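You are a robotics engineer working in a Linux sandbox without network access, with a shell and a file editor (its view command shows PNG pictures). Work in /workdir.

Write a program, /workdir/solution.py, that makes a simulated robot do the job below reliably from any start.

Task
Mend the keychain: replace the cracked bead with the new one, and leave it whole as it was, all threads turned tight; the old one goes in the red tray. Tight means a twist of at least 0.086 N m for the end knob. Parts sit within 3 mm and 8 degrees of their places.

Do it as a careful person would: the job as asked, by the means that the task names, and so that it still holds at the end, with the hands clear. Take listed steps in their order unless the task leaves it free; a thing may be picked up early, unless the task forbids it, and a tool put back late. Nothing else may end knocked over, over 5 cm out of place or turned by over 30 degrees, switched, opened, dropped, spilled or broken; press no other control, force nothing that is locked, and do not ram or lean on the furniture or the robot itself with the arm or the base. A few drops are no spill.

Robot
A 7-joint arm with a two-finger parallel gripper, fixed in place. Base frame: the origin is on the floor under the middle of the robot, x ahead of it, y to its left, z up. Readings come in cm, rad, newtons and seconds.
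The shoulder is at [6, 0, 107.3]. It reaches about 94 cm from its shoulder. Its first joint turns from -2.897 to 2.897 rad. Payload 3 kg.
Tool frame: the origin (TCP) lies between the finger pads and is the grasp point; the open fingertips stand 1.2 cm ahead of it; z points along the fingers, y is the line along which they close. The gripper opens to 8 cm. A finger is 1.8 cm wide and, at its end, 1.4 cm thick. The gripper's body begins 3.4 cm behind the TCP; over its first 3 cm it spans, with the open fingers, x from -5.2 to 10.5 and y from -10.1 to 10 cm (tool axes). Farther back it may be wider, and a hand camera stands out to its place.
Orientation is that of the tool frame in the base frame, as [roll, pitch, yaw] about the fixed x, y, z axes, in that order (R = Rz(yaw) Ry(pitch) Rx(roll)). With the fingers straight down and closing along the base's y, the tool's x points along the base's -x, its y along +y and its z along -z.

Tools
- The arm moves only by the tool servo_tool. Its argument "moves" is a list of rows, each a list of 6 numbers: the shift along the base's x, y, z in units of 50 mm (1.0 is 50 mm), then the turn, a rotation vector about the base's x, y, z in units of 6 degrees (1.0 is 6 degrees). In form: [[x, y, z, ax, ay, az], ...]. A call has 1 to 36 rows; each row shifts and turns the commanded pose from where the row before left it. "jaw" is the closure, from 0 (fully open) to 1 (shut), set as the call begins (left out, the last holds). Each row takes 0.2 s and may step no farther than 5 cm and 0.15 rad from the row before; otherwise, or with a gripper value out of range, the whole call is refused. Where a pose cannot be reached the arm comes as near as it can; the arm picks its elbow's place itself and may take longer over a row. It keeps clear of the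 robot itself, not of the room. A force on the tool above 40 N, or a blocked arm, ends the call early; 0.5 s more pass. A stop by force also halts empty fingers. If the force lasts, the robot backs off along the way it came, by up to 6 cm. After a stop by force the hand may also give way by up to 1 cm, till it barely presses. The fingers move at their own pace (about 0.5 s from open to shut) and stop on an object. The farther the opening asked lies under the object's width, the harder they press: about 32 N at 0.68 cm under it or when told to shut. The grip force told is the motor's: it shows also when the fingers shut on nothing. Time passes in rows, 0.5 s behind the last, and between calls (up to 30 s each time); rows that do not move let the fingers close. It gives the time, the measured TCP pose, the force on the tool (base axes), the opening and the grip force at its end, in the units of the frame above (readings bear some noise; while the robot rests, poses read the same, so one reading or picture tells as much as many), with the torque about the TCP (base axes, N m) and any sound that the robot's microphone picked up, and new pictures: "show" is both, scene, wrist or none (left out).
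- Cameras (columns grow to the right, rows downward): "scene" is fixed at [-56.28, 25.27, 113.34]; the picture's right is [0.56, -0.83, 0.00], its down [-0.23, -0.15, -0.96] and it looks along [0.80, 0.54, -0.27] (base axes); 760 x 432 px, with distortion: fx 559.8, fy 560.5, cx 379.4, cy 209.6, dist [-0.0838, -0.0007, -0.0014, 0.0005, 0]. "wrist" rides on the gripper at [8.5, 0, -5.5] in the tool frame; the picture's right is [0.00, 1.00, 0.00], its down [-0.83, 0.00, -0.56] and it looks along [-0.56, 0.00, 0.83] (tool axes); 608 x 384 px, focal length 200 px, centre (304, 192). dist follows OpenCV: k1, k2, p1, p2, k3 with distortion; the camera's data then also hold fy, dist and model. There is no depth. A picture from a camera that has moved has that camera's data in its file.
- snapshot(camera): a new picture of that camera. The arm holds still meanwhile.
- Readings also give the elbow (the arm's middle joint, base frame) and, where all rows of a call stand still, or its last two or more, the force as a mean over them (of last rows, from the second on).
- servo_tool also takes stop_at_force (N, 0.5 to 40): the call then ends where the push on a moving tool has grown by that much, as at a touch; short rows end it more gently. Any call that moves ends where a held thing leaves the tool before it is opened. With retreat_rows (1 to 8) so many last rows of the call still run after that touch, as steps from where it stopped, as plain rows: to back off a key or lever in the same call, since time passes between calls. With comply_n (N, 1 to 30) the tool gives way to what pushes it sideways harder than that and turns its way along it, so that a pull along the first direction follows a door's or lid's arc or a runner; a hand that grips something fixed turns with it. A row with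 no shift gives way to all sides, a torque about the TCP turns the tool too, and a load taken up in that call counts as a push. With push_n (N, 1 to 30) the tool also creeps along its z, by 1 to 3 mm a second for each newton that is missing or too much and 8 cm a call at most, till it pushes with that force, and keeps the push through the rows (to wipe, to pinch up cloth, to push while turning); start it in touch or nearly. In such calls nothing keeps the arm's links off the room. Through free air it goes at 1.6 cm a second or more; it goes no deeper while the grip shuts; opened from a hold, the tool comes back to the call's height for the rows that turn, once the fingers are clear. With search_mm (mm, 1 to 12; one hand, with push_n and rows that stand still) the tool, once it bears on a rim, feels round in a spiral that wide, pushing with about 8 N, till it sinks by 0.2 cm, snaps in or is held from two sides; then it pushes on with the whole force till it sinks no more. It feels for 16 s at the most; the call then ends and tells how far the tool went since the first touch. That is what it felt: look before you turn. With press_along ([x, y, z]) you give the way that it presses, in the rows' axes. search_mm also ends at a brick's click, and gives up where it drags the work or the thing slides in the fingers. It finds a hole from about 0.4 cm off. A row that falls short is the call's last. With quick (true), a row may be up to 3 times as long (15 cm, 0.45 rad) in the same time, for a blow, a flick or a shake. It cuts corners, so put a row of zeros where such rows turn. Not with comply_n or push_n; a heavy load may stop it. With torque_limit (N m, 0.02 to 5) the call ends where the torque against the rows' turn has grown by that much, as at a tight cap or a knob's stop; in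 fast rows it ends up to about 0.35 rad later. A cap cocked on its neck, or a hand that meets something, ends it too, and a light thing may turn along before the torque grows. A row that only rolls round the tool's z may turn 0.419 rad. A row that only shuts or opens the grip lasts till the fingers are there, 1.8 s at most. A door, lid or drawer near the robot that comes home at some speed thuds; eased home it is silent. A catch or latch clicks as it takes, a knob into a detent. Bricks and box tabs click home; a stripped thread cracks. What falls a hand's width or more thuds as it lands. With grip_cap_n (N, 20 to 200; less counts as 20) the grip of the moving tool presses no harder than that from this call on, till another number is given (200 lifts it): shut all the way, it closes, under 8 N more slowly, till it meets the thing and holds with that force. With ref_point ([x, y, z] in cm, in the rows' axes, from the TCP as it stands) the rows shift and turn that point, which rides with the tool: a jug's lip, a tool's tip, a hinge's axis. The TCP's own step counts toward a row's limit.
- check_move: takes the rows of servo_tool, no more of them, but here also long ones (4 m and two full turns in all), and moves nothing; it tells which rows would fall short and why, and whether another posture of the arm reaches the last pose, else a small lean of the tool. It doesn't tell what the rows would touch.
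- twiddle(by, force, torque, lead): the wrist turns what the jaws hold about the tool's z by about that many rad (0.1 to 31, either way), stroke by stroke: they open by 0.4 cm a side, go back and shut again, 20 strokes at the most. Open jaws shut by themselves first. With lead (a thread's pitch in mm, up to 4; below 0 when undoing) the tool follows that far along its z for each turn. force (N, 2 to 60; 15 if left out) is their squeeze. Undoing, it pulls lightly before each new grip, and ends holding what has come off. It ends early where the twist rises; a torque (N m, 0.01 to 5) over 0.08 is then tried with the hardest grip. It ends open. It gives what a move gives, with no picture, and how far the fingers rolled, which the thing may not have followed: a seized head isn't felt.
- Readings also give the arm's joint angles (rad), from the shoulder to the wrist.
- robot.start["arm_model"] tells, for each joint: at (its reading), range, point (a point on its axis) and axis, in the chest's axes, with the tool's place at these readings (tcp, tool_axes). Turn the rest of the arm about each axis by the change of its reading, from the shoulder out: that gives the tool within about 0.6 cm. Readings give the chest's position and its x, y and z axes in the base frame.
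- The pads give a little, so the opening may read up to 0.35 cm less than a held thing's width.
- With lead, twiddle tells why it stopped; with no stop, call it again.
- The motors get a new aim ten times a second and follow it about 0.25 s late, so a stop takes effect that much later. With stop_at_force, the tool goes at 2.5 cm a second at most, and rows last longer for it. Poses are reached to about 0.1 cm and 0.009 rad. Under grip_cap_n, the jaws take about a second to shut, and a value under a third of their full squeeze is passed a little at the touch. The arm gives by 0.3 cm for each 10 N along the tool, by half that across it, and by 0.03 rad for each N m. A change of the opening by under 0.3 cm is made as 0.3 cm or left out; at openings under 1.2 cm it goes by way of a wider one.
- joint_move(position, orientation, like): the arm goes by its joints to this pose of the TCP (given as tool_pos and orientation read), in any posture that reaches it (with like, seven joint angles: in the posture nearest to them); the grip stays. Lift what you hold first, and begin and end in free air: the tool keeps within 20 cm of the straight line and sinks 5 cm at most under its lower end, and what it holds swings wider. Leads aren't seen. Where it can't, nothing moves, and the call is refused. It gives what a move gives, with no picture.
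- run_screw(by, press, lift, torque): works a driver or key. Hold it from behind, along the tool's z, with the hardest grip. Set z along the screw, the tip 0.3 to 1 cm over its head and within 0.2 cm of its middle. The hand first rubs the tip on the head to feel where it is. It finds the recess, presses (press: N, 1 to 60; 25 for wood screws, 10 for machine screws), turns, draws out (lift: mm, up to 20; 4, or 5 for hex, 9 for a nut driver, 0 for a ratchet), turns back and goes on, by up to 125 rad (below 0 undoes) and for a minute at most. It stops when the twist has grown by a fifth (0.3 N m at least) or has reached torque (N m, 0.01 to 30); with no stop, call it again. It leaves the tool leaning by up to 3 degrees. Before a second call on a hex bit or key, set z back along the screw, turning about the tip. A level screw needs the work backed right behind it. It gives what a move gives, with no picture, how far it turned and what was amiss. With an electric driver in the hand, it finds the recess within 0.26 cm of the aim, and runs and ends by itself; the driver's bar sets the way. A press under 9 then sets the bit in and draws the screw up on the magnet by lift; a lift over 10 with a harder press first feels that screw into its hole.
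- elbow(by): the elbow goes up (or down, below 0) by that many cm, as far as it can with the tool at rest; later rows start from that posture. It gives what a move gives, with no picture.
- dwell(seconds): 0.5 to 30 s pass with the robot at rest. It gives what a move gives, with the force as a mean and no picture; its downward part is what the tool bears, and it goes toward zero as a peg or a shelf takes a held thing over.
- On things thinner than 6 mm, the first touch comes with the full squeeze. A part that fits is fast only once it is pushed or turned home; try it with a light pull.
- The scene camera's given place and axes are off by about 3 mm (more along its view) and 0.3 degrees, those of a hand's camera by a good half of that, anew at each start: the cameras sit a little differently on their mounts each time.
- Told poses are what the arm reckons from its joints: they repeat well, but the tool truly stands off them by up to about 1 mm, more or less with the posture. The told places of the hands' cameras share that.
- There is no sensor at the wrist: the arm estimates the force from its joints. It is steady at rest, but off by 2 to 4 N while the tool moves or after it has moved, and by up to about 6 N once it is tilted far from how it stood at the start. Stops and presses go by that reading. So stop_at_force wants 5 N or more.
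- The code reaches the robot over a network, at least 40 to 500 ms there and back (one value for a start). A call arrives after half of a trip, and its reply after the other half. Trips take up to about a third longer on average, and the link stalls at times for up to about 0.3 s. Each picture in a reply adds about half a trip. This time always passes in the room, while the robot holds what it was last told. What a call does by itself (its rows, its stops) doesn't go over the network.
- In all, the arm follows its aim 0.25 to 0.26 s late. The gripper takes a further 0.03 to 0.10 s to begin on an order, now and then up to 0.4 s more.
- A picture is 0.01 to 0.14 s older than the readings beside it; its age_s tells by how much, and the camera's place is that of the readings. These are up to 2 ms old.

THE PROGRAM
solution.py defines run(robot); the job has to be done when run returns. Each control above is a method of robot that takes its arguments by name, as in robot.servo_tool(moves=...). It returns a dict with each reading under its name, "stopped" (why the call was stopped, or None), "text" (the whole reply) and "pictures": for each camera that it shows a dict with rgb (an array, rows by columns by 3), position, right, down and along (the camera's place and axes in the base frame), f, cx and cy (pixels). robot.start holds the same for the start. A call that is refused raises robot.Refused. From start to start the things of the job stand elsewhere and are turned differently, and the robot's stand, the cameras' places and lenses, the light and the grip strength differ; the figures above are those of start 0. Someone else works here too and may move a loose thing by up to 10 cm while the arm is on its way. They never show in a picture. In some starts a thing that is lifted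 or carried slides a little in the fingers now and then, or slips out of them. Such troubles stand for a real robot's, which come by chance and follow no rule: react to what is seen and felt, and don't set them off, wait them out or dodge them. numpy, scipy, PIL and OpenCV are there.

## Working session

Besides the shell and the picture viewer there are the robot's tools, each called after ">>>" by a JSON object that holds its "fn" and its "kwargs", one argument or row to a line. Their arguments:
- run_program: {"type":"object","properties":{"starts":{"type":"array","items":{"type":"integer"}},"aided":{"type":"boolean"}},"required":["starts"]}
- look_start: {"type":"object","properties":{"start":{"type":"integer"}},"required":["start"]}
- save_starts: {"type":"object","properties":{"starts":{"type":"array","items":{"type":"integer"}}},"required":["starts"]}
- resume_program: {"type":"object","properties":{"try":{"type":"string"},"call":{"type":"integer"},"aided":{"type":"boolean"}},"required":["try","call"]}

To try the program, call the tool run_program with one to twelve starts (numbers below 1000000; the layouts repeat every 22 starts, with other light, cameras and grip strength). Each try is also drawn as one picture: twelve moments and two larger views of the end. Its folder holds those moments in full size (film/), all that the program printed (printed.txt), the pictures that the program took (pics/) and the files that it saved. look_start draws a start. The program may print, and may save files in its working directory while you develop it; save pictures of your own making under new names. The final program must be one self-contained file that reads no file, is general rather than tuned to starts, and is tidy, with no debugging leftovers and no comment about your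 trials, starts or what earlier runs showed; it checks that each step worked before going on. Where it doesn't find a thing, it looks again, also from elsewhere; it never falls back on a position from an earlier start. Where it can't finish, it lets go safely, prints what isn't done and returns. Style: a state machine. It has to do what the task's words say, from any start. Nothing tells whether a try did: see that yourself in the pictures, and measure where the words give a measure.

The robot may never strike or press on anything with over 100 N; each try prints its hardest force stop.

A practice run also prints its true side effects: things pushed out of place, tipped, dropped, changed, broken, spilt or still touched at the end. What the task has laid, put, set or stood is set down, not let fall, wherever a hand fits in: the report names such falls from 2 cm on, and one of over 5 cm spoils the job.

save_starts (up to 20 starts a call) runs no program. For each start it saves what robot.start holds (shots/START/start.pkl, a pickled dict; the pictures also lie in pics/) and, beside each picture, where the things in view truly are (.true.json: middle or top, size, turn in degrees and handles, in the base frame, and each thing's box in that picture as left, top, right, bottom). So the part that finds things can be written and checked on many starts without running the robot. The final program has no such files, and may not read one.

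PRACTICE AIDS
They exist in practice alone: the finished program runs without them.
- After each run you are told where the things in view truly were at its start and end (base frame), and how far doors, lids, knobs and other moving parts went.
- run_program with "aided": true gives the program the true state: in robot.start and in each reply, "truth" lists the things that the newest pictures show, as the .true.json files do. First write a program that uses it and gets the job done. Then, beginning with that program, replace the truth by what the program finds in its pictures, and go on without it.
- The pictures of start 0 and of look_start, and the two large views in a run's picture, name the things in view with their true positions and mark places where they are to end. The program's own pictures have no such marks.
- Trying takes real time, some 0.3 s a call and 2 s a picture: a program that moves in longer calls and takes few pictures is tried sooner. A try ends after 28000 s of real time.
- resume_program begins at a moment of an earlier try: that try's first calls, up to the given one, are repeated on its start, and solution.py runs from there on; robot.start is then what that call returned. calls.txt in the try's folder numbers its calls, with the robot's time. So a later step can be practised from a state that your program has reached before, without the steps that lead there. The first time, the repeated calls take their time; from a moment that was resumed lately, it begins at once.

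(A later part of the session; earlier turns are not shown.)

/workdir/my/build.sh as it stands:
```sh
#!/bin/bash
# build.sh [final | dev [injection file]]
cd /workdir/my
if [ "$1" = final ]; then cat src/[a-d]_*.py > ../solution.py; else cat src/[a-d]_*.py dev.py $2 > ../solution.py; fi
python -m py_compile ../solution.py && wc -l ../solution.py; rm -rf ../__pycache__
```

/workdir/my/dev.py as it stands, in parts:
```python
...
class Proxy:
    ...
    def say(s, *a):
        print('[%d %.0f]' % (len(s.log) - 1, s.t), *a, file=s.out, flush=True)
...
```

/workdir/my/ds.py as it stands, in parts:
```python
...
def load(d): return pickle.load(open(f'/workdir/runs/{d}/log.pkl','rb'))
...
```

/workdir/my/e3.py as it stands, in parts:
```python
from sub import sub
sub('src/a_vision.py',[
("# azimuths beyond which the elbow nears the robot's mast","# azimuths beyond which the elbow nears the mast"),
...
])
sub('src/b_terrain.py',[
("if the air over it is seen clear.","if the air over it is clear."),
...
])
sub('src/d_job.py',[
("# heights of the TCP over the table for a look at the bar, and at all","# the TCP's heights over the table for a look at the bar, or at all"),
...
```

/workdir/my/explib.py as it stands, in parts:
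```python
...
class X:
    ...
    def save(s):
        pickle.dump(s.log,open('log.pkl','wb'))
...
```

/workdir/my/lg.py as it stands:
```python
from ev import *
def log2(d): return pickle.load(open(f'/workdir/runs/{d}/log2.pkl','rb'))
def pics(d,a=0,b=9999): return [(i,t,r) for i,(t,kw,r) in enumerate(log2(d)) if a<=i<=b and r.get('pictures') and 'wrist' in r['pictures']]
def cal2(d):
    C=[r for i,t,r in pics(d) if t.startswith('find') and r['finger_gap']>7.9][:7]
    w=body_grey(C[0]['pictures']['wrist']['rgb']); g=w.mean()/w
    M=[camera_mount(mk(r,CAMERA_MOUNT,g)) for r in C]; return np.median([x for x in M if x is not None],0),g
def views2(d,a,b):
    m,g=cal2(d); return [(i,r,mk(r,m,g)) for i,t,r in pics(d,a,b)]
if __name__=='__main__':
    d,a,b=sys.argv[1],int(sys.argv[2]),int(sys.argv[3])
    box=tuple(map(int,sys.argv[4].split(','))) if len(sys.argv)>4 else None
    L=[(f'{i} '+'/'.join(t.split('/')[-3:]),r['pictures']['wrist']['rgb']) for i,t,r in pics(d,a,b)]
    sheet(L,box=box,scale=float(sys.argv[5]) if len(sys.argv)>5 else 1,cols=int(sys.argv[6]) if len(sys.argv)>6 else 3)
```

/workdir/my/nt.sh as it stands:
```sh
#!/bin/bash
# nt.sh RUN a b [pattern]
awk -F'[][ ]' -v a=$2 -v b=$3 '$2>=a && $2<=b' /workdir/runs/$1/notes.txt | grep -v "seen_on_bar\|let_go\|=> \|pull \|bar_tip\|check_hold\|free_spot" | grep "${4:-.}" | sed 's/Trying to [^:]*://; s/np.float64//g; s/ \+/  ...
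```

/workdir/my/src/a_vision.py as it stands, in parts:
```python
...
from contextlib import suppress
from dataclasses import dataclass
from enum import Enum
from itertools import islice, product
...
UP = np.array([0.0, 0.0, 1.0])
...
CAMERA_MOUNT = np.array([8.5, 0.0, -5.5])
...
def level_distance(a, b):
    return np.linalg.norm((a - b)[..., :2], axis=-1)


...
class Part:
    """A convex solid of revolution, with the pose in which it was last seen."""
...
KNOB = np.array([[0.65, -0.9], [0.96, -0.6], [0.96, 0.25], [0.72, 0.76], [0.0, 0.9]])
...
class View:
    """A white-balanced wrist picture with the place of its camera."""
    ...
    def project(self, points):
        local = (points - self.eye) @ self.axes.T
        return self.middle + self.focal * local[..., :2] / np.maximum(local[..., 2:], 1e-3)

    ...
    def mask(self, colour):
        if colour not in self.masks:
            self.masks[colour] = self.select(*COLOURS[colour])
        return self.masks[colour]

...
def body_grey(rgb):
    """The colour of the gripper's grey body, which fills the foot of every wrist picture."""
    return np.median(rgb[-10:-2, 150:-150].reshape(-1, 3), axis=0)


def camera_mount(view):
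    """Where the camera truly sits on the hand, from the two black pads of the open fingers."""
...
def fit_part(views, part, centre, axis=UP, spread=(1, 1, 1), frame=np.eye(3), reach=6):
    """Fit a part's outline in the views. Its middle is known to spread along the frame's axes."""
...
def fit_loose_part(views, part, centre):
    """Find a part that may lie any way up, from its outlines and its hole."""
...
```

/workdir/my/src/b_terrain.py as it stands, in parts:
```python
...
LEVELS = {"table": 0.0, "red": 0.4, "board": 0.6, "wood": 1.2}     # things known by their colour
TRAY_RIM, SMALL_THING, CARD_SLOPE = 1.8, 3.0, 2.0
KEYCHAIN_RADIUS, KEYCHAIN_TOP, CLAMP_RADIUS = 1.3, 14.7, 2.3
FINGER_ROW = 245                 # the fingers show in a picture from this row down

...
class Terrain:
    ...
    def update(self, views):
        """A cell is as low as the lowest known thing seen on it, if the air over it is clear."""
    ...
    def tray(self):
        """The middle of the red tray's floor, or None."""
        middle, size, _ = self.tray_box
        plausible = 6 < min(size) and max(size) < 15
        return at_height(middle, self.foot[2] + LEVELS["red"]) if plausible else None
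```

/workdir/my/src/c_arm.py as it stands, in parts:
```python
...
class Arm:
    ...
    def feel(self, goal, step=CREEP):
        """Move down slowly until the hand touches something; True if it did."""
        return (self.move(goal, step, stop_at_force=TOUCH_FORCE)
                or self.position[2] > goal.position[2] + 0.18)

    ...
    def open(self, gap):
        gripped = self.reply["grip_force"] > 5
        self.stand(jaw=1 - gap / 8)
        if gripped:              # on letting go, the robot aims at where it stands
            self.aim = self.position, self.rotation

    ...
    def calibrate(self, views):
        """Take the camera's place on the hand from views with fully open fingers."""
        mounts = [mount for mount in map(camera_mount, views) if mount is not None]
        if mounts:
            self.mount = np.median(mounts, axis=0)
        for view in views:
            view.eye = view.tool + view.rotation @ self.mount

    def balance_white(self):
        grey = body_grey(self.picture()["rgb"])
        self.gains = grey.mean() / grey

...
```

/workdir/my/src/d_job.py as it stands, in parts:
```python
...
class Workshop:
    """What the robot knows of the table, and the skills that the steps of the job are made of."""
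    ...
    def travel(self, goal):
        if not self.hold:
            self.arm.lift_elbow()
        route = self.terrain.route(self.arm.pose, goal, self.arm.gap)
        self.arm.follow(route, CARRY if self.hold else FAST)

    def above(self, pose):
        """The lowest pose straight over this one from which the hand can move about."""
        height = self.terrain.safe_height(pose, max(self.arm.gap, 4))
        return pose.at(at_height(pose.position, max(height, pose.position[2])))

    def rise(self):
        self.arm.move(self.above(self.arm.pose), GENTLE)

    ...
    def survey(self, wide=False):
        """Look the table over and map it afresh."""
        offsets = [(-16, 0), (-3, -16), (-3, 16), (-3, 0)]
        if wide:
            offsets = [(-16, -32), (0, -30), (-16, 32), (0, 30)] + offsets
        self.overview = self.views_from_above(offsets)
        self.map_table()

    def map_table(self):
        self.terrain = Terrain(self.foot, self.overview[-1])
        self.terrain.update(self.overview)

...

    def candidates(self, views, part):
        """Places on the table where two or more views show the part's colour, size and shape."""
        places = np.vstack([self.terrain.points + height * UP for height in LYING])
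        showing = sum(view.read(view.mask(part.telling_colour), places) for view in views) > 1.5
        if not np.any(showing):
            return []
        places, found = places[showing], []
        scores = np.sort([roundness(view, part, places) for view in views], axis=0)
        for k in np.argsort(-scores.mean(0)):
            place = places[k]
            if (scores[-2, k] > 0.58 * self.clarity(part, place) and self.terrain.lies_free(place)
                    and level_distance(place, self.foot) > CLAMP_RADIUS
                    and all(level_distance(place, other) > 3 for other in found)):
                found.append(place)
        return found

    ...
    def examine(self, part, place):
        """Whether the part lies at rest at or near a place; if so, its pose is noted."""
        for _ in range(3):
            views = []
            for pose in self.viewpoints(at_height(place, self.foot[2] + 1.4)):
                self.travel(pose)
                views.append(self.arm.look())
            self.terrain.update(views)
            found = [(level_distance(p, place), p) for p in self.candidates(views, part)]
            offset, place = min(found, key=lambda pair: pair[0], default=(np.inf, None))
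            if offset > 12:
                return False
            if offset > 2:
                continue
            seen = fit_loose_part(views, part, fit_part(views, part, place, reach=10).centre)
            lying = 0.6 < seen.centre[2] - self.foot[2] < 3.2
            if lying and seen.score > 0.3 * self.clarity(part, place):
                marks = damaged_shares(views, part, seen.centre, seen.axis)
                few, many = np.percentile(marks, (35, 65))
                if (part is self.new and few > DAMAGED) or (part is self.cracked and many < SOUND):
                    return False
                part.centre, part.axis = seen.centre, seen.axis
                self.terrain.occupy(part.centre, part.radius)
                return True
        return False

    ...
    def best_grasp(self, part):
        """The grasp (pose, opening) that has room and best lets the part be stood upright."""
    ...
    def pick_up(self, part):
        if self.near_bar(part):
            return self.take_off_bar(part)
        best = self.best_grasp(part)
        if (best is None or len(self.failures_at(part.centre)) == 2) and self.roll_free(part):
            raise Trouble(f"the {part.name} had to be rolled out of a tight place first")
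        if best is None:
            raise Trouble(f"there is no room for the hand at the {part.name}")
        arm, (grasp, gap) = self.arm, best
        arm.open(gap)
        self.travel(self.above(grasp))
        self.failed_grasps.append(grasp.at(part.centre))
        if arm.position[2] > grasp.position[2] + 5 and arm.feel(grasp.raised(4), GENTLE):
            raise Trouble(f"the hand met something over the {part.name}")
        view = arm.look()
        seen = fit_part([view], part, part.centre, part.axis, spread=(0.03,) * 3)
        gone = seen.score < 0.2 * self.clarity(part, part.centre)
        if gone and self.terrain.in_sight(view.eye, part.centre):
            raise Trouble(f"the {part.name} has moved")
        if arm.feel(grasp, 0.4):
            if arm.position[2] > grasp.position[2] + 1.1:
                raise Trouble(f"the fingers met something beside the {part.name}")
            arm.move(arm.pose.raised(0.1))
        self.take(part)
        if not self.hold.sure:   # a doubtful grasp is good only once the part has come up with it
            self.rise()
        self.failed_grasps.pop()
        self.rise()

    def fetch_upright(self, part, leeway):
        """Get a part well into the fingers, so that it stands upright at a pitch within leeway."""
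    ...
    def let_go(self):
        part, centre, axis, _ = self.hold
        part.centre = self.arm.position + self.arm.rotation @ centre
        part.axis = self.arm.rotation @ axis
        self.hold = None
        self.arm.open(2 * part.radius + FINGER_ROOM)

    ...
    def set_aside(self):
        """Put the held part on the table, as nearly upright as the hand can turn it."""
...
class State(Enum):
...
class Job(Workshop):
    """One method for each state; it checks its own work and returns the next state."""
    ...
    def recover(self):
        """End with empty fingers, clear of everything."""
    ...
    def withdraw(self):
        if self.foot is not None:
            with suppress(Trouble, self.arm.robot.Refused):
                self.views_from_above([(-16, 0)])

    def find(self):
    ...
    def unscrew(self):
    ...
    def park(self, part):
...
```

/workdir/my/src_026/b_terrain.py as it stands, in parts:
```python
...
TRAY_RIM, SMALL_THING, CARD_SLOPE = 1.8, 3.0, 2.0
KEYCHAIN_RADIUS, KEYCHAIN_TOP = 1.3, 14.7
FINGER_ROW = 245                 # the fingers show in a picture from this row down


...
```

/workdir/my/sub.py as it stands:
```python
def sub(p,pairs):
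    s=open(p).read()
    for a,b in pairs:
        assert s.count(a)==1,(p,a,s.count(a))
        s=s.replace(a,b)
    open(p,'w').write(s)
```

View /workdir/my/z.png

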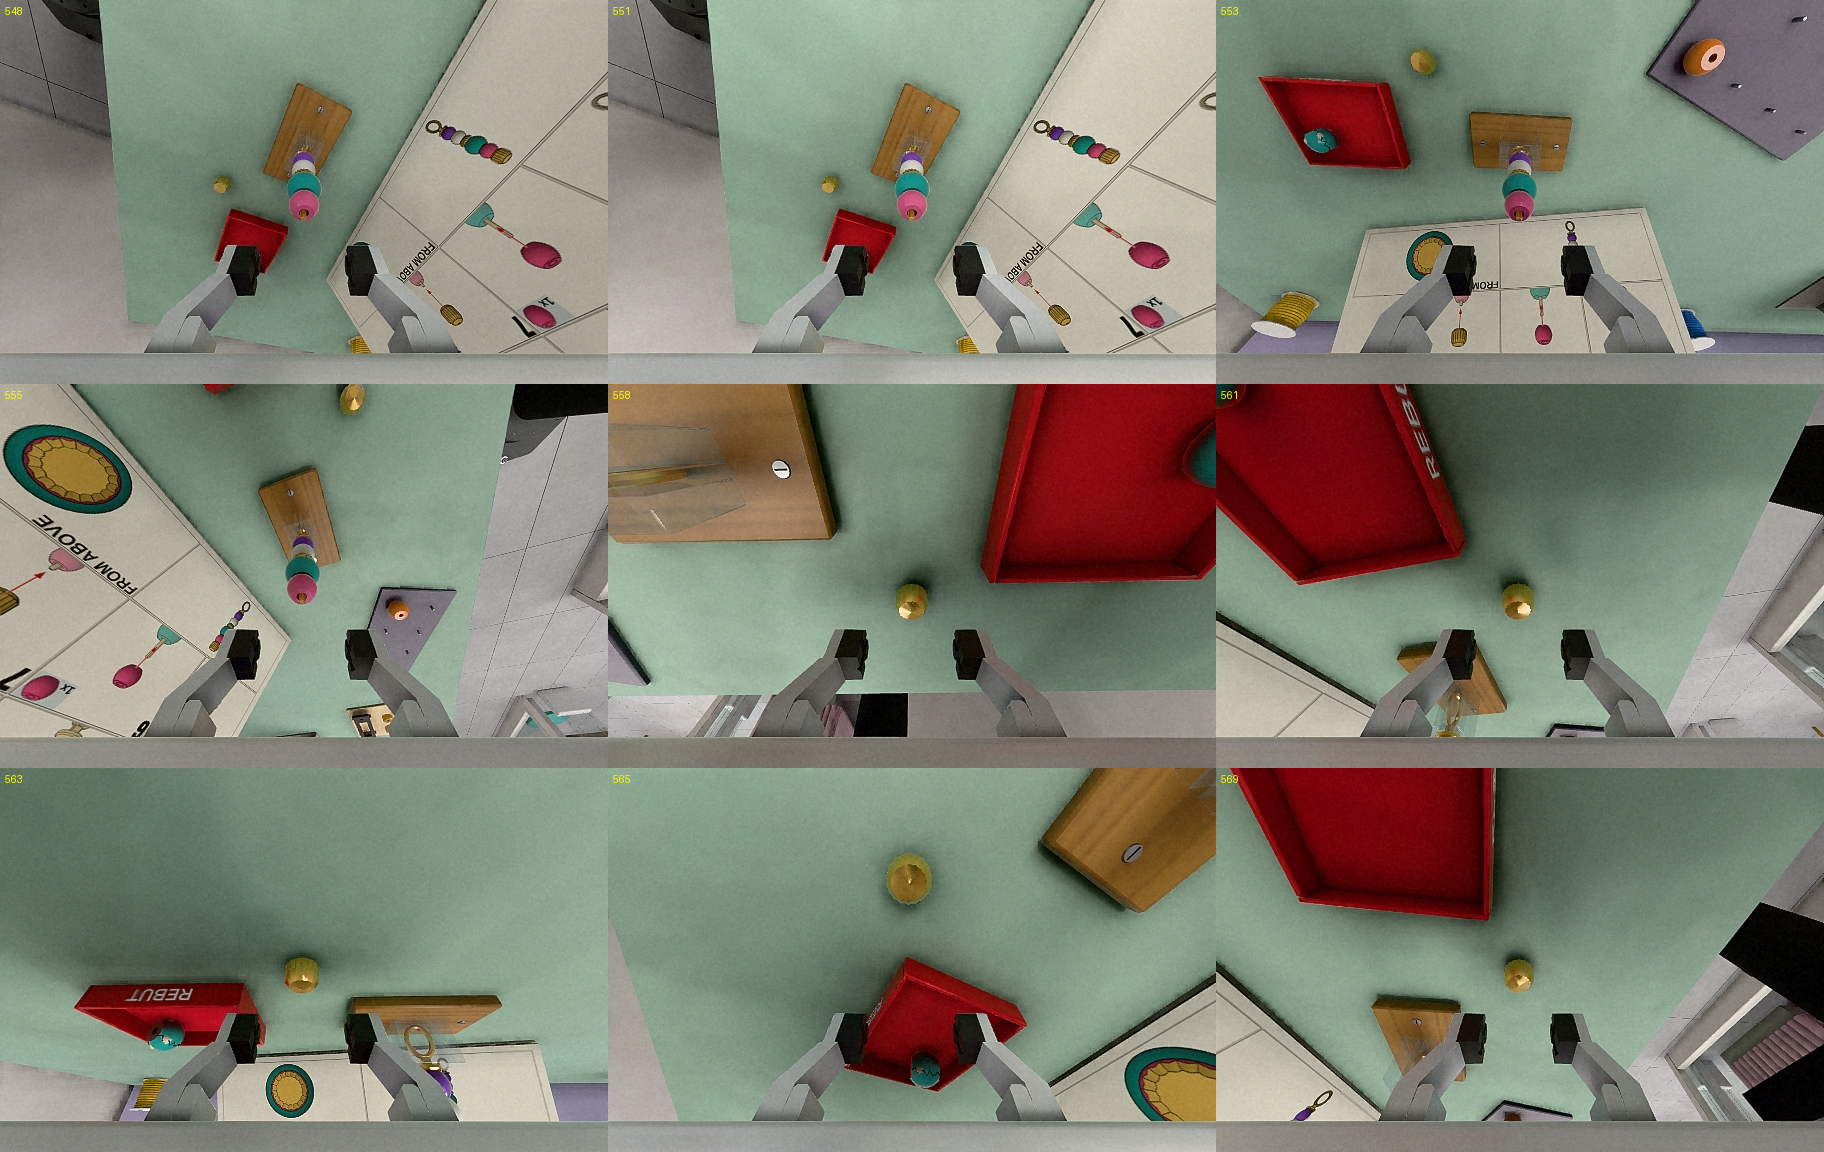

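```bash
cd /workdir && ls runs/040_start20/pics | grep wrist.png | awk -F_ '$1>=569 && $1<=680 {print $1}' | sort -n | tr '\n' ' '; python - <<'E'
from PIL import Image, ImageDraw
import os,glob
d='runs/040_start20/pics/'
ids=sorted(int(os.path.basename(f).split('_')[0]) for f in glob.glob(d+'*_wrist.png'))
ids=[i for i in ids if i>=595][:16]
W,H=456,288
S=Image.new('RGB',(W*4,H*4))
for k,i in enumerate(ids):
    im=Image.open(d+f'{i}_wrist.png').convert('RGB').resize((W,H)); ImageDraw.Draw(im).text((5,5),str(i),fill=(255,255,0)); S.paste(im,((k%4)*W,(k//4)*H))
S.save('my/z.png')
E
```

```text
569 575 584 586 588 591 593 595 598 600 602 604 606 608 610 612 616 618 620 622 624 626 628 630 632 634 636 638 642 644 646 648 650 652 654 656 658 660 662 664 666 668 671 673 676 678 680 
```

View /workdir/my/z.png

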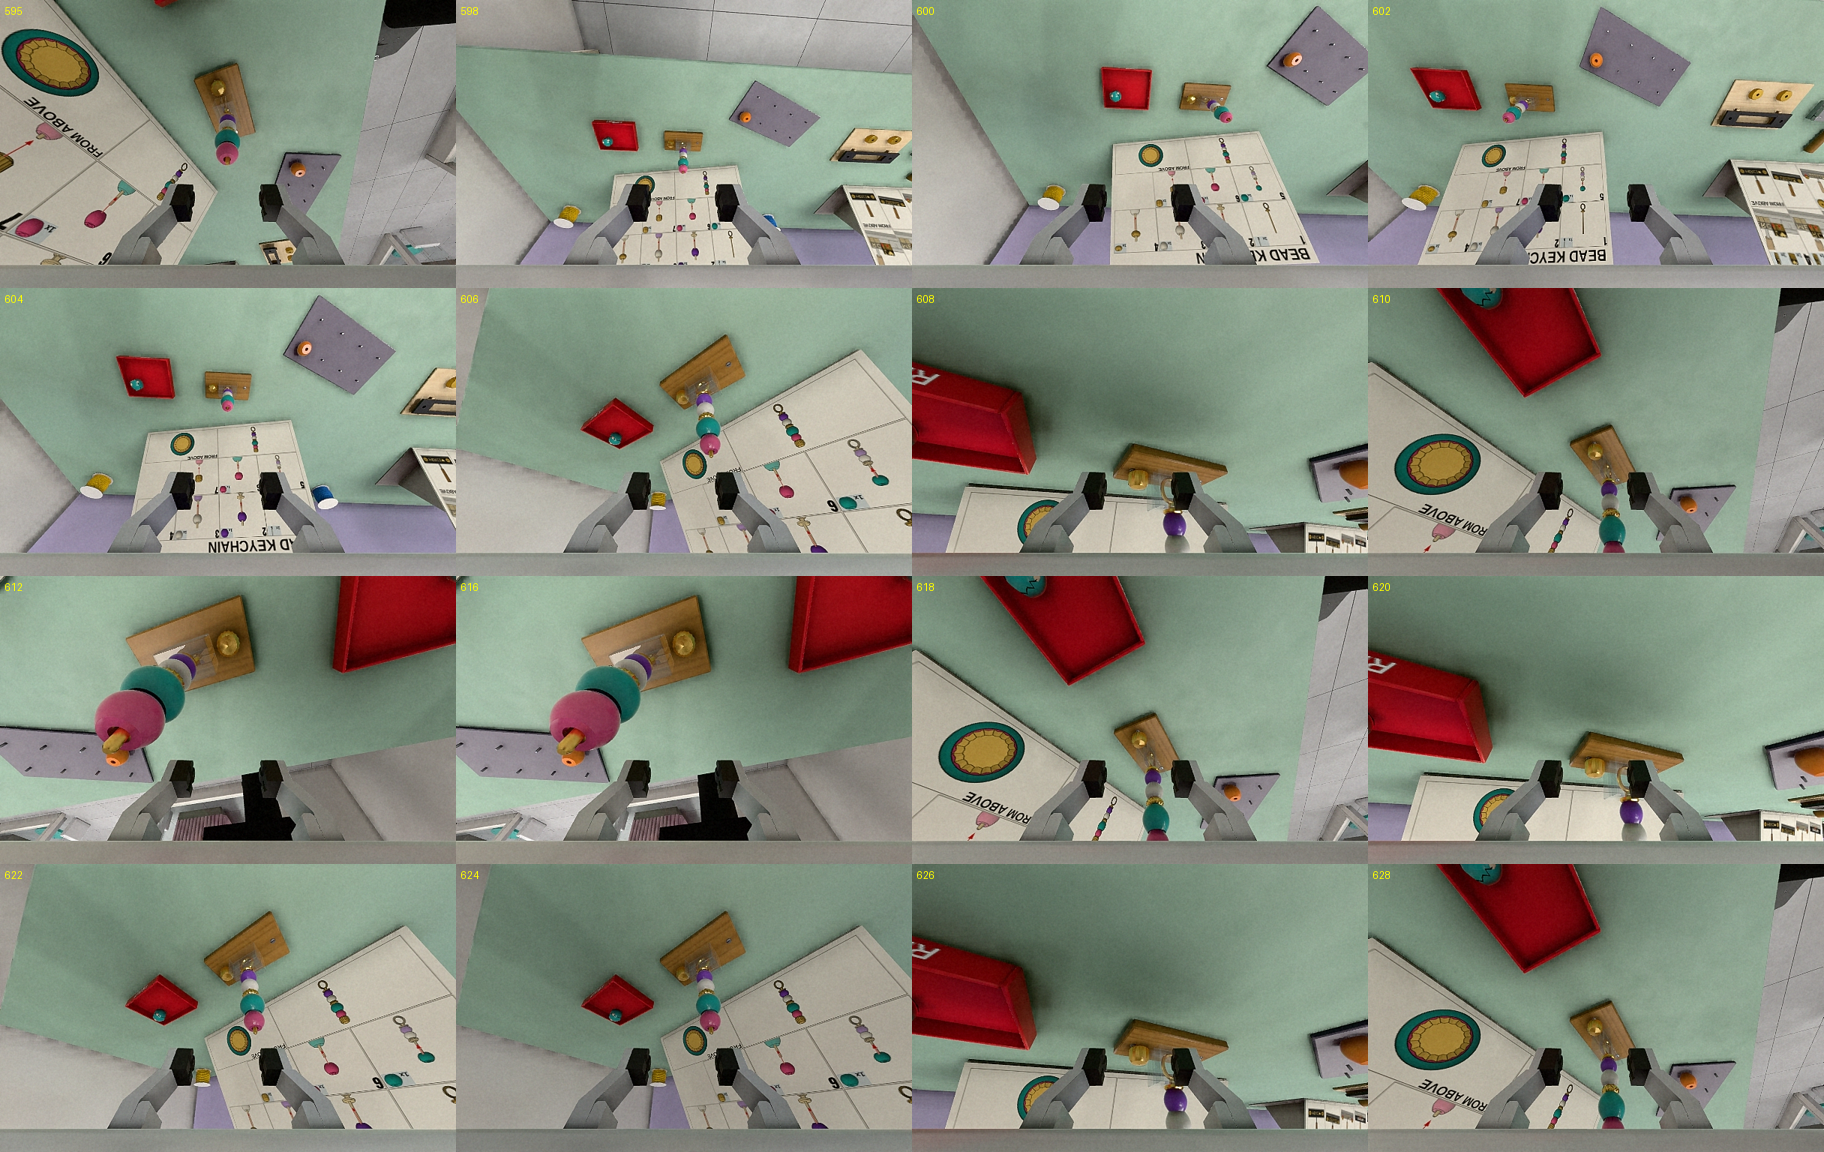

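```bash
cd /workdir/my && cat ev.py | head -40; cat ../runs/040_start20/pics/608_wrist.json | tr -d ' \n' | cut -c1-600; echo; cat inj_k.py; cat inj_t.py; cat cut.py
```

```text
import sys,glob; sys.path[:0]=['/workdir/my']
from ds import *
for f in sorted(glob.glob('/workdir/my/src/[a-d]_*.py')): exec(compile(open(f).read(),f,'exec'))
np.set_printoptions(precision=2,suppress=True,linewidth=190)
def mk(r,mount,gains): return View(r['pictures']['wrist'],np.array(r['tool_pos']),Rotation.from_euler('xyz',r['orientation']).as_matrix(),mount,gains)
def views(d,sel):
    S=shots(d); C=[r for t,r in S if t in('home','far','over')]
    w=np.median([body_grey(r['pictures']['wrist']['rgb']) for r in C],0); g=w.mean()/w
    M=[camera_mount(mk(r,CAMERA_MOUNT,g)) for r in C]; m=np.median([x for x in M if x is not None],0)
    return [(t,r,mk(r,m,g)) for t,r in S if sel(t)]
P={'end knob':Part('knob','gold',KNOB,13.8),'pink':Part('pink','pink',SMALL_BEAD,12.05),'new bead':Part('new','teal',LARGE_BEAD,10.1),'cracked bead':Part('old','teal',LARGE_BEAD,10.1),'purple':Part('purple','purple',SMALL_BEAD,5.55)}
def hmap(T,mx=8):
    h=np.clip((T.fine-T.foot[2])/mx,0,1)**.5
    im=cv2.applyColorMap((h*255).astype(np.uint8),cv2.COLORMAP_TURBO)[...,::-1].copy(); im[T.edge_room==0]=255
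    return im[::-1,::-1]
{"position":[11.31,63.04,81.41],"right":[-0.9189,-0.3944,-0.0015],"down":[-0.2473,0.5732,0.7813],"along":[-0.3074,0.7182,-0.6243],"f":199.8,"cx":304.0,"cy":192.0,"age_s":0.045}

def inject(px, job):
    rng = np.random.default_rng(int(abs(px.start['tool_pos'][0]) * 100) + 3)
    def run():
        job.find(); job.unscrew()
        for k in range(4):
            for _ in range(8):
                if job.hold: break
                try: job.fetch_upright(job.knob, 0.03)
                except Trouble as t: print('T', t); job.recover()
            else: break
            try:
                T = job.terrain; P = T.points[T.tray_inset(T.points) > 1.4]; p = P[rng.integers(len(P))]
                pose = Pose(p + rng.uniform(3.6, 5) * UP, azimuth(p), rng.choice([0, -0.3, 0.5]))
                job.travel(job.above(pose)); job.arm.feel(pose, 0.5); px.say('INJECT', T.frame @ (p - T.tray())); job.let_go(); job.rise()
                if k % 2: job.knob.centre = job.foot + np.array([0, 9.]) @ T.frame + UP
            except Trouble as t: print('T', t); job.recover()
        else:
            try: job.park(job.knob)
            except Trouble as t: print('T', t); job.recover()
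        job.withdraw(); print('end %d' % k)
    job.run = run
def inject(px, job):
    def run():
        a = job.arm; a.balance_white(); job.foot = np.array([52.05, 56.15, 73.97]); job.survey(); a.open(4.5)
        job.pink.centre = np.array([63.5, 46.7, 75.5])
        for k in range(6):
            try:
                job.locate(job.pink)
                if k == 0: job.roll_free(job.pink); continue
                job.pick_up(job.pink); job.set_aside(); break
            except Trouble as t: print('T', t); job.recover()
        job.withdraw(); print('end')
    job.run = run
"""cut.py RUN name:a-b ...  -> /tmp/cut_RUN_name.pkl with (replies, tags, mount, gains, foot)"""
from lg import *
import lg
d=sys.argv[1]; L=log2(d); lg.log2=lambda d_:L
m,g=cal2(d)
foot=None
for s in sys.argv[2:]:
    n,r=s.split(':'); a,b=map(int,r.split('-'))
    G=[(i,t,r) for i,t,r in pics(d,a,b)]
    pickle.dump((G,m,g),open(f'/tmp/cut_{d}_{n}.pkl','wb')); print(n,[(i,t.split('/')[-2]) for i,t,r in G])
```

```bash
cd /workdir/my && cat > t47.py <<'E'
from ev import *
import json
from PIL import Image
def pv(d,i,mount=CAMERA_MOUNT,g=np.ones(3)):
    j=json.load(open(f'/workdir/runs/{d}/pics/{i:03d}_wrist.json')); j['rgb']=np.array(Image.open(f'/workdir/runs/{d}/pics/{i:03d}_wrist.png').convert('RGB'))
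    A=np.array([j['right'],j['down'],j['along']]); C=np.array([[0,1,0],[-0.829,0,-0.559],[-0.559,0,0.829]])
    R=A.T@C; u,_,vt=np.linalg.svd(R); R=u@vt
    return View(j,np.array(j['position'])-R@CAMERA_MOUNT,R,mount,g)
def calp(d):
    ids=sorted(int(f.split('/')[-1].split('_')[0]) for f in glob.glob(f'/workdir/runs/{d}/pics/*_wrist.png'))[1:8]
    w=body_grey(pv(d,ids[0]).rgb); g=w.mean()/w
    M=[camera_mount(pv(d,i,g=g)) for i in ids]; return np.median([x for x in M if x is not None],0),g
if __name__=='__main__':
    d='040_start20'; m,g=calp(d); print(m,g)
    V=[pv(d,i,m,g) for i in (606,608,610,612)]
    O=[pv(d,i,m,g) for i in (598,600,602,604)]
    W=Workshop.__new__(Workshop); W.foot=np.array([2.0,76.5,74.0]); W.overview=O; W.map_table(); W.knob=k=Part('end knob','gold',KNOB,13.8)
    W.terrain.update(V)
    c=W.candidates(V,k); print(c, W.candidates(O,k))
    for col in ('gold','brass'):
        k.colour=col
        s=fit_loose_part(V,k,fit_part(V,k,c[0] if c else np.array([5.5,76.7,75.9]),reach=10).centre); print(col,s)
    rows=[]
    for v in V:
        u,w=v.project(np.array([5.5,76.7,75.9])).astype(int); sl=np.s_[w-40:w+40,u-40:u+40]
        rows.append(np.hstack([v.rgb[sl],np.dstack([v.mask('brass')[sl]]*3),np.dstack([v.mask('gold')[sl]]*3),np.dstack([np.clip((v.hsv[sl][...,0]-25)/30,0,1)]*3),np.dstack([v.hsv[sl][...,1]]*3)]))
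    Image.fromarray((np.clip(np.vstack(rows),0,1)*255).astype(np.uint8)).resize((1200,960),0).save('z.png')
E
python t47.py
```

```text
[ 8.39  0.07 -5.6 ] [0.97 1.   1.03]
[array([ 5.99, 76.71, 76.2 ])] [array([ 5.5 , 76.68, 75.6 ])]
gold Sighting(centre=array([ 5.65, 76.39, 76.  ]), axis=array([ 0.7 , -0.48,  0.53]), score=np.float64(0.22395833333333334))
brass Sighting(centre=array([ 5.59, 76.58, 76.01]), axis=array([0., 0., 1.]), score=np.float64(0.75))
```

View /workdir/my/z.png

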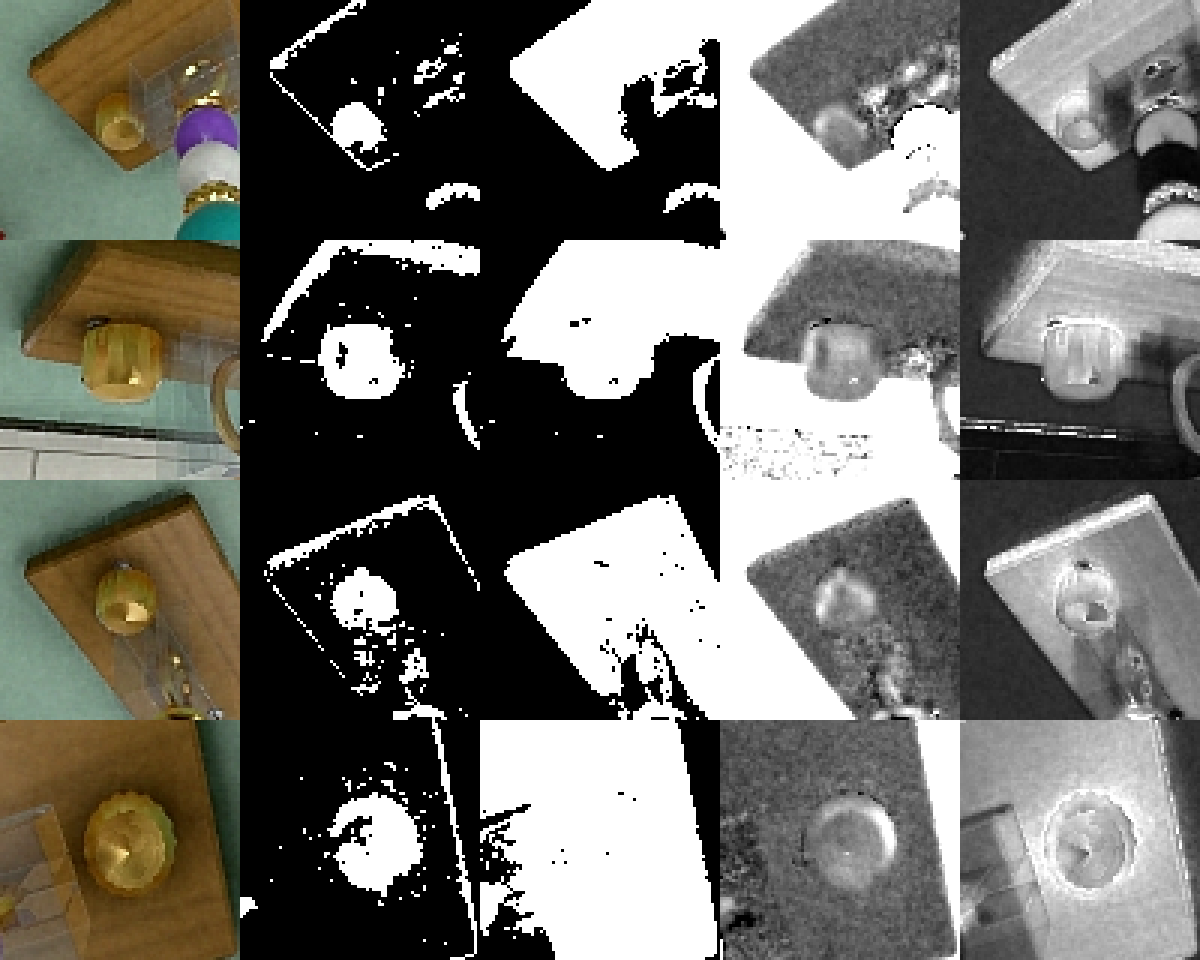

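```bash
cd /workdir/my && cp -r src src_040 && python - <<'E'
from sub import sub
sub('src/a_vision.py',[("from dataclasses import dataclass\n","from dataclasses import dataclass, replace\n")])
sub('src/b_terrain.py',[("KEYCHAIN_RADIUS, KEYCHAIN_TOP, CLAMP_RADIUS = 1.3, 14.7, 2.3\n","KEYCHAIN_RADIUS, KEYCHAIN_TOP = 1.3, 14.7\nCLAMP_RADIUS, HOLDER_RADIUS = 2.3, 7.0\n")])
sub('src/d_job.py',[
('''    def candidates(self, views, part):
''','''    def guise(self, part, place):
        """The part in the colour that outlines it at a place: gold is lost against the holder."""
        by_holder = level_distance(place, self.foot) < HOLDER_RADIUS
        return replace(part, colour=part.telling_colour) if by_holder else part

    def candidates(self, views, part):
'''),
('''            seen = fit_loose_part(views, part, fit_part(views, part, place, reach=10).centre)
''','''            guise = self.guise(part, place)
            seen = fit_loose_part(views, guise, fit_part(views, guise, place, reach=10).centre)
'''),
('''        seen = fit_part([view], part, part.centre, part.axis, spread=(0.03,) * 3)
''','''        seen = fit_part([view], self.guise(part, part.centre), part.centre, part.axis, (0.03,) * 3)
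'''),
])
E
grep -n "Trying\|INJECT" ../runs/040_start9/notes.txt | sed 's/np.float64//g' | cut -c1-150; echo; grep "Trying\|INJECT" ../runs/040_start4/notes.txt | head -12| cut -c1-150
```

```text
16:[110 167] INJECT fall end knob [-0.04 -0.01 15.17]
18:[112 170] >> Trying to unscrew the end knob: injected
25:[165 248] INJECT fall end knob [-0.06 -0.01 16.36]
27:[167 250] >> Trying to unscrew the end knob: injected
30:[184 276] INJECT fall end knob [-0.04 -5.2  17.31]
32:[186 278] >> Trying to unscrew the end knob: injected
39:[211 324] >> Trying to put the end knob aside: stopped in row 5: the held thing left the tool; the commanded pose is now the measured one
50:[262 423] INJECT fall pink bead [ 0.01  0.02 12.74]
52:[264 426] >> Trying to put the pink bead aside: injected
55:[278 449] INJECT fall pink bead [-0.01 -2.48 17.41]
57:[280 452] >> Trying to put the pink bead aside: injected
63:[322 538] >> Trying to put the pink bead aside: the pink bead had to be rolled out of a tight place first
73:[381 651] INJECT fall cracked bead [-0.01 -8.93 15.99]
75:[383 653] >> Trying to put the cracked bead in the red tray: injected
91:[444 767] >> Trying to thread the new bead: stopped in row 6: the held thing left the tool; the commanded pose is now the measured one
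101:[470 811] >> Trying to thread the new bead: stopped in row 5: the held thing left the tool; the commanded pose is now the measured one
110:[507 879] INJECT fall new bead [1.27 9.2  2.39]
112:[509 881] >> Trying to thread the new bead: injected
122:[538 941] >> Trying to thread the new bead: stopped in row 13: the held thing left the tool; the commanded pose is now the measured one
167:[700 1260] >> Trying to start the end knob on its thread: stopped in row 21: the held thing left the tool; the commanded pose is now the measured 
174:[734 1329] >> Trying to start the end knob on its thread: the fingers met something beside the end knob
193:[817 1502] >> Trying to start the end knob on its thread: stopped in row 4: the held thing left the tool; the commanded pose is now the measured o
210:[898 1667] >> Trying to start the end knob on its thread: stopped in row 15: the held thing left the tool; the commanded pose is now the measured 

[110 176] INJECT fall end knob [-0.06 -5.07 17.3 ]
[112 178] >> Trying to unscrew the end knob: injected
[149 257] INJECT fall end knob [-12.01 -13.89   5.19]
[151 260] >> Trying to put the end knob aside: injected
[170 296] INJECT fall end knob [-11.81 -14.18   6.03]
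[172 298] >> Trying to put the end knob aside: injected
[216 393] >> Trying to put the end knob aside: stopped in row 5: the held thing left the tool; the commanded pose is now the measured one
[246 451] >> Trying to put the end knob aside: stopped in row 16: the held thing left the tool; the commanded pose is now the measured one
[295 552] >> Trying to put the end knob aside: stopped in row 14: the held thing left the tool; the commanded pose is now the measured one
[323 604] INJECT fall pink bead [-0.03  0.05 15.21]
[325 606] >> Trying to put the pink bead aside: injected
[407 767] INJECT fall new bead [-2.8   9.67  5.75]
```

```bash
cd /workdir/my && grep -n "" ../runs/040_start20/calls.txt | sed -n '1,3p;580,600p' | cut -c1-100; cat > inj_t.py <<'E'
def inject(px, job):
    def run():
        a = job.arm; a.balance_white(); job.foot = np.array([2.0, 76.5, 73.97]); a.open(8); job.survey(); a.calibrate(job.overview); job.map_table(); a.open(4.5)
        job.knob.centre = job.foot + np.array([3, 0, 16.]); job.scrapped = True
        job.cracked.centre = job.terrain.tray()
        job.find = lambda: State.THREAD_NEW
        Job.run(job)
    job.run = run
E
./build.sh dev inj_t.py
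```

```text
1:1 0.8 s servo_tool
2:2 1.5 s servo_tool
3:3 1.6 s check_move
580:580 1025.0 s servo_tool
581:581 1025.8 s servo_tool
582:582 1028.7 s servo_tool
583:583 1032.2 s servo_tool
584:584 1033.0 s servo_tool
585:585 1034.6 s servo_tool
586:586 1035.4 s servo_tool
587:587 1039.8 s servo_tool
588:588 1040.5 s servo_tool
589:589 1042.1 s servo_tool
590:590 1042.9 s servo_tool
591:591 1045.5 s servo_tool
592:592 1046.2 s servo_tool
593:593 1048.7 s servo_tool
594:594 1049.4 s servo_tool
595:595 1052.6 s servo_tool
596:596 1053.4 s servo_tool
597:597 1055.4 s servo_tool
598:598 1056.2 s servo_tool
599:599 1059.7 s servo_tool
600:600 1060.5 s servo_tool
1636 ../solution.py
```

>>> {"fn": "resume_program", "kwargs": {
  "try": "040_start20",
  "call": 598,
  "aided": true
}}

```text
start 20: the program ran to its end; ended at 1412 s after 130 calls; force stops 0; side effects: none; picture: runs/041_start20/film.png
truly, at the start (base frame, cm): small bead middle [2.0, 76.5, 79.5], turned 0.0 degrees; small bead middle [2.0, 76.5, 81.2], turned 0.0 degrees; spacer bead middle [2.0, 76.5, 82.5], turned 0.0 degrees; new bead middle [-15.6, 62.3, 75.7], turned -21.0 degrees; small bead middle [2.0, 76.5, 86.0], turned 0.0 degrees; end knob middle [2.0, 76.5, 87.8], turned 0.0 degrees; cracked bead middle [2.0, 76.5, 84.1], turned 0.0 degrees; red tray top [21.0, 75.5, 74.4], turned 0.0 degrees
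truly, at the end (base frame, cm): small bead middle [2.0, 76.5, 79.5], turned -5.0 degrees; small bead middle [2.0, 76.5, 81.2], turned -6.0 degrees; spacer bead middle [2.0, 76.5, 82.5], turned -6.0 degrees; new bead middle [2.0, 76.5, 84.1], turned -41.0 degrees; small bead middle [2.0, 76.5, 86.0], turned -36.0 degrees; end knob middle [2.0, 76.5, 87.8], turned 46.0 degrees; cracked bead middle [23.7, 76.9, 75.6], turned -156.0 degrees; red tray top [21.0, 75.5, 74.4], turned 0.0 degrees; keychain bar middle [2.0, 76.5, 81.3], turned -3.0 degrees; large bead middle [-13.6, 67.3, 75.7], turned -21.0 degrees; scrap tray middle [21.0, 75.5, 74.9], turned 0.0 degrees; bead peg board middle [-22.1, 67.8, 74.7], turned -21.0 degrees; leaflet middle [2.8, 97.8, 87.3], turned 9.0 degrees
0 troubles; The keychain is mended.
```

```bash
cd /workdir/my && ./nt.sh 041_start20 0 200 . 170; cat inj_fall.py
```

```text
[11 1072] survey () tray [10.5 8.5]
[42 1118] end knob at [ 5. 76.5 89.97] -> [ 5.53 76.66 75.96] tilt 0 | err [ 0.03 -0.04 0.06] tilt 0 yaw 31.0
[42 1118] BG [0.58 0.02 0.47] turn 1.61 pitch -0.48 gap 3.3 room 0.3
[48 1136] take end knob [-0.33 -0. 0.75] [-0.46 -0. -0.89] gap 1.89
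[65 1173] end knob at [11.41 68.99 74.98] -> [11.43 68.98 74.91] tilt 0 | err [ 0.03 -0.02 0.01] tilt 0 yaw 12.0
[65 1173] BG [0. 0. 0.4] turn 1.75 pitch 0.00 gap 3.3 room 4.1
[71 1187] take end knob [ 0.08 -0. 0.35] [ 0. -0. -1.] gap 1.89
[77 1201] offer depth 0.16
[102 1362] ! tighten the twist at the wrist rose to the torque asked for [] 8.779
[104 1374] ! tighten the twist at the wrist rose to the torque asked for [] 0.035
[107 1378] before twist [63.0, -1.0]
[127 1409] survey () tray [10.5 8.5]
[130 1412] >> The keychain is mended.
ATTEMPTS = 30
SEED = 2
def inject(px, job):
    rng = np.random.default_rng(int(abs(px.start['tool_pos'][0]) * 100) + SEED); left = {job.knob: 3, job.pink: 2, job.new: 2, job.cracked: 1}
    f = Arm.servo
    def servo(self, rows, **o):
        h = job.hold; st = [x.name for x in traceback.extract_stack()]
        if h and not o and len(rows) >= 6 and left[h.part] and self.gap > 1.2 and rng.random() < (0.3 if 'travel' in st else 0.6) and 'roll' not in st:
            left[h.part] -= 1; k = int(rng.integers(1, len(rows) - 2)); f(self, rows[:k])
            px.say('INJECT fall', h.part.name, np.r_[job.terrain.frame @ (self.position - job.foot), self.position[2] - job.foot[2]])
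            f(self, rows[k:k + 3], jaw=0.5); job.let_go(); raise Trouble('injected')
        return f(self, rows, **o)
    Arm.servo = servo
```

```bash
cd /workdir/my && cat > inj_h.py <<'E'
def inject(px, job):
    rng = np.random.default_rng(int(abs(px.start['tool_pos'][0]) * 100) + 3)
    def get(part):
        for _ in range(8):
            if job.hold: return True
            try: job.fetch_upright(part, 0.03 if part is job.knob else 0.33)
            except Trouble as t: print('T', t); job.recover()
        return bool(job.hold)
    def run():
        job.find()
        try: job.unscrew()
        except Trouble as t: print('T', t); job.recover()
        done = 0
        for k, part in enumerate([job.knob] * 3 + [job.pink] * 2):
            if k == 3:
                try: job.park(job.knob)
                except Trouble as t: print('T', t); job.recover(); break
            if not get(part): break
            done += 1
            try:
                T = job.terrain; P = T.points[(T.level == LEVELS['wood']) & (level_distance(T.points, job.foot) > 3.4) & (level_distance(T.points, job.foot) < 4.6)]
                for _ in range(20):
                    p = P[rng.integers(len(P))]; part.centre, part.axis = p + 2.6 * UP, UP
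                    b = job.best_grasp(part)
                    if b: break
                pose = b[0]
                job.travel(job.above(pose)); job.arm.feel(pose, 0.5); px.say('INJECT', T.frame @ (p - job.foot)); job.let_go(); job.rise()
                if k % 2: part.centre = job.foot + 16 * UP
            except Trouble as t: print('T', t); job.recover()
        else:
            if get(job.pink): done += 1; job.set_aside()
        job.withdraw(); print('end %d of 6' % done)
    job.run = run
E
./build.sh dev inj_h.py
```

```text
1661 ../solution.py
```

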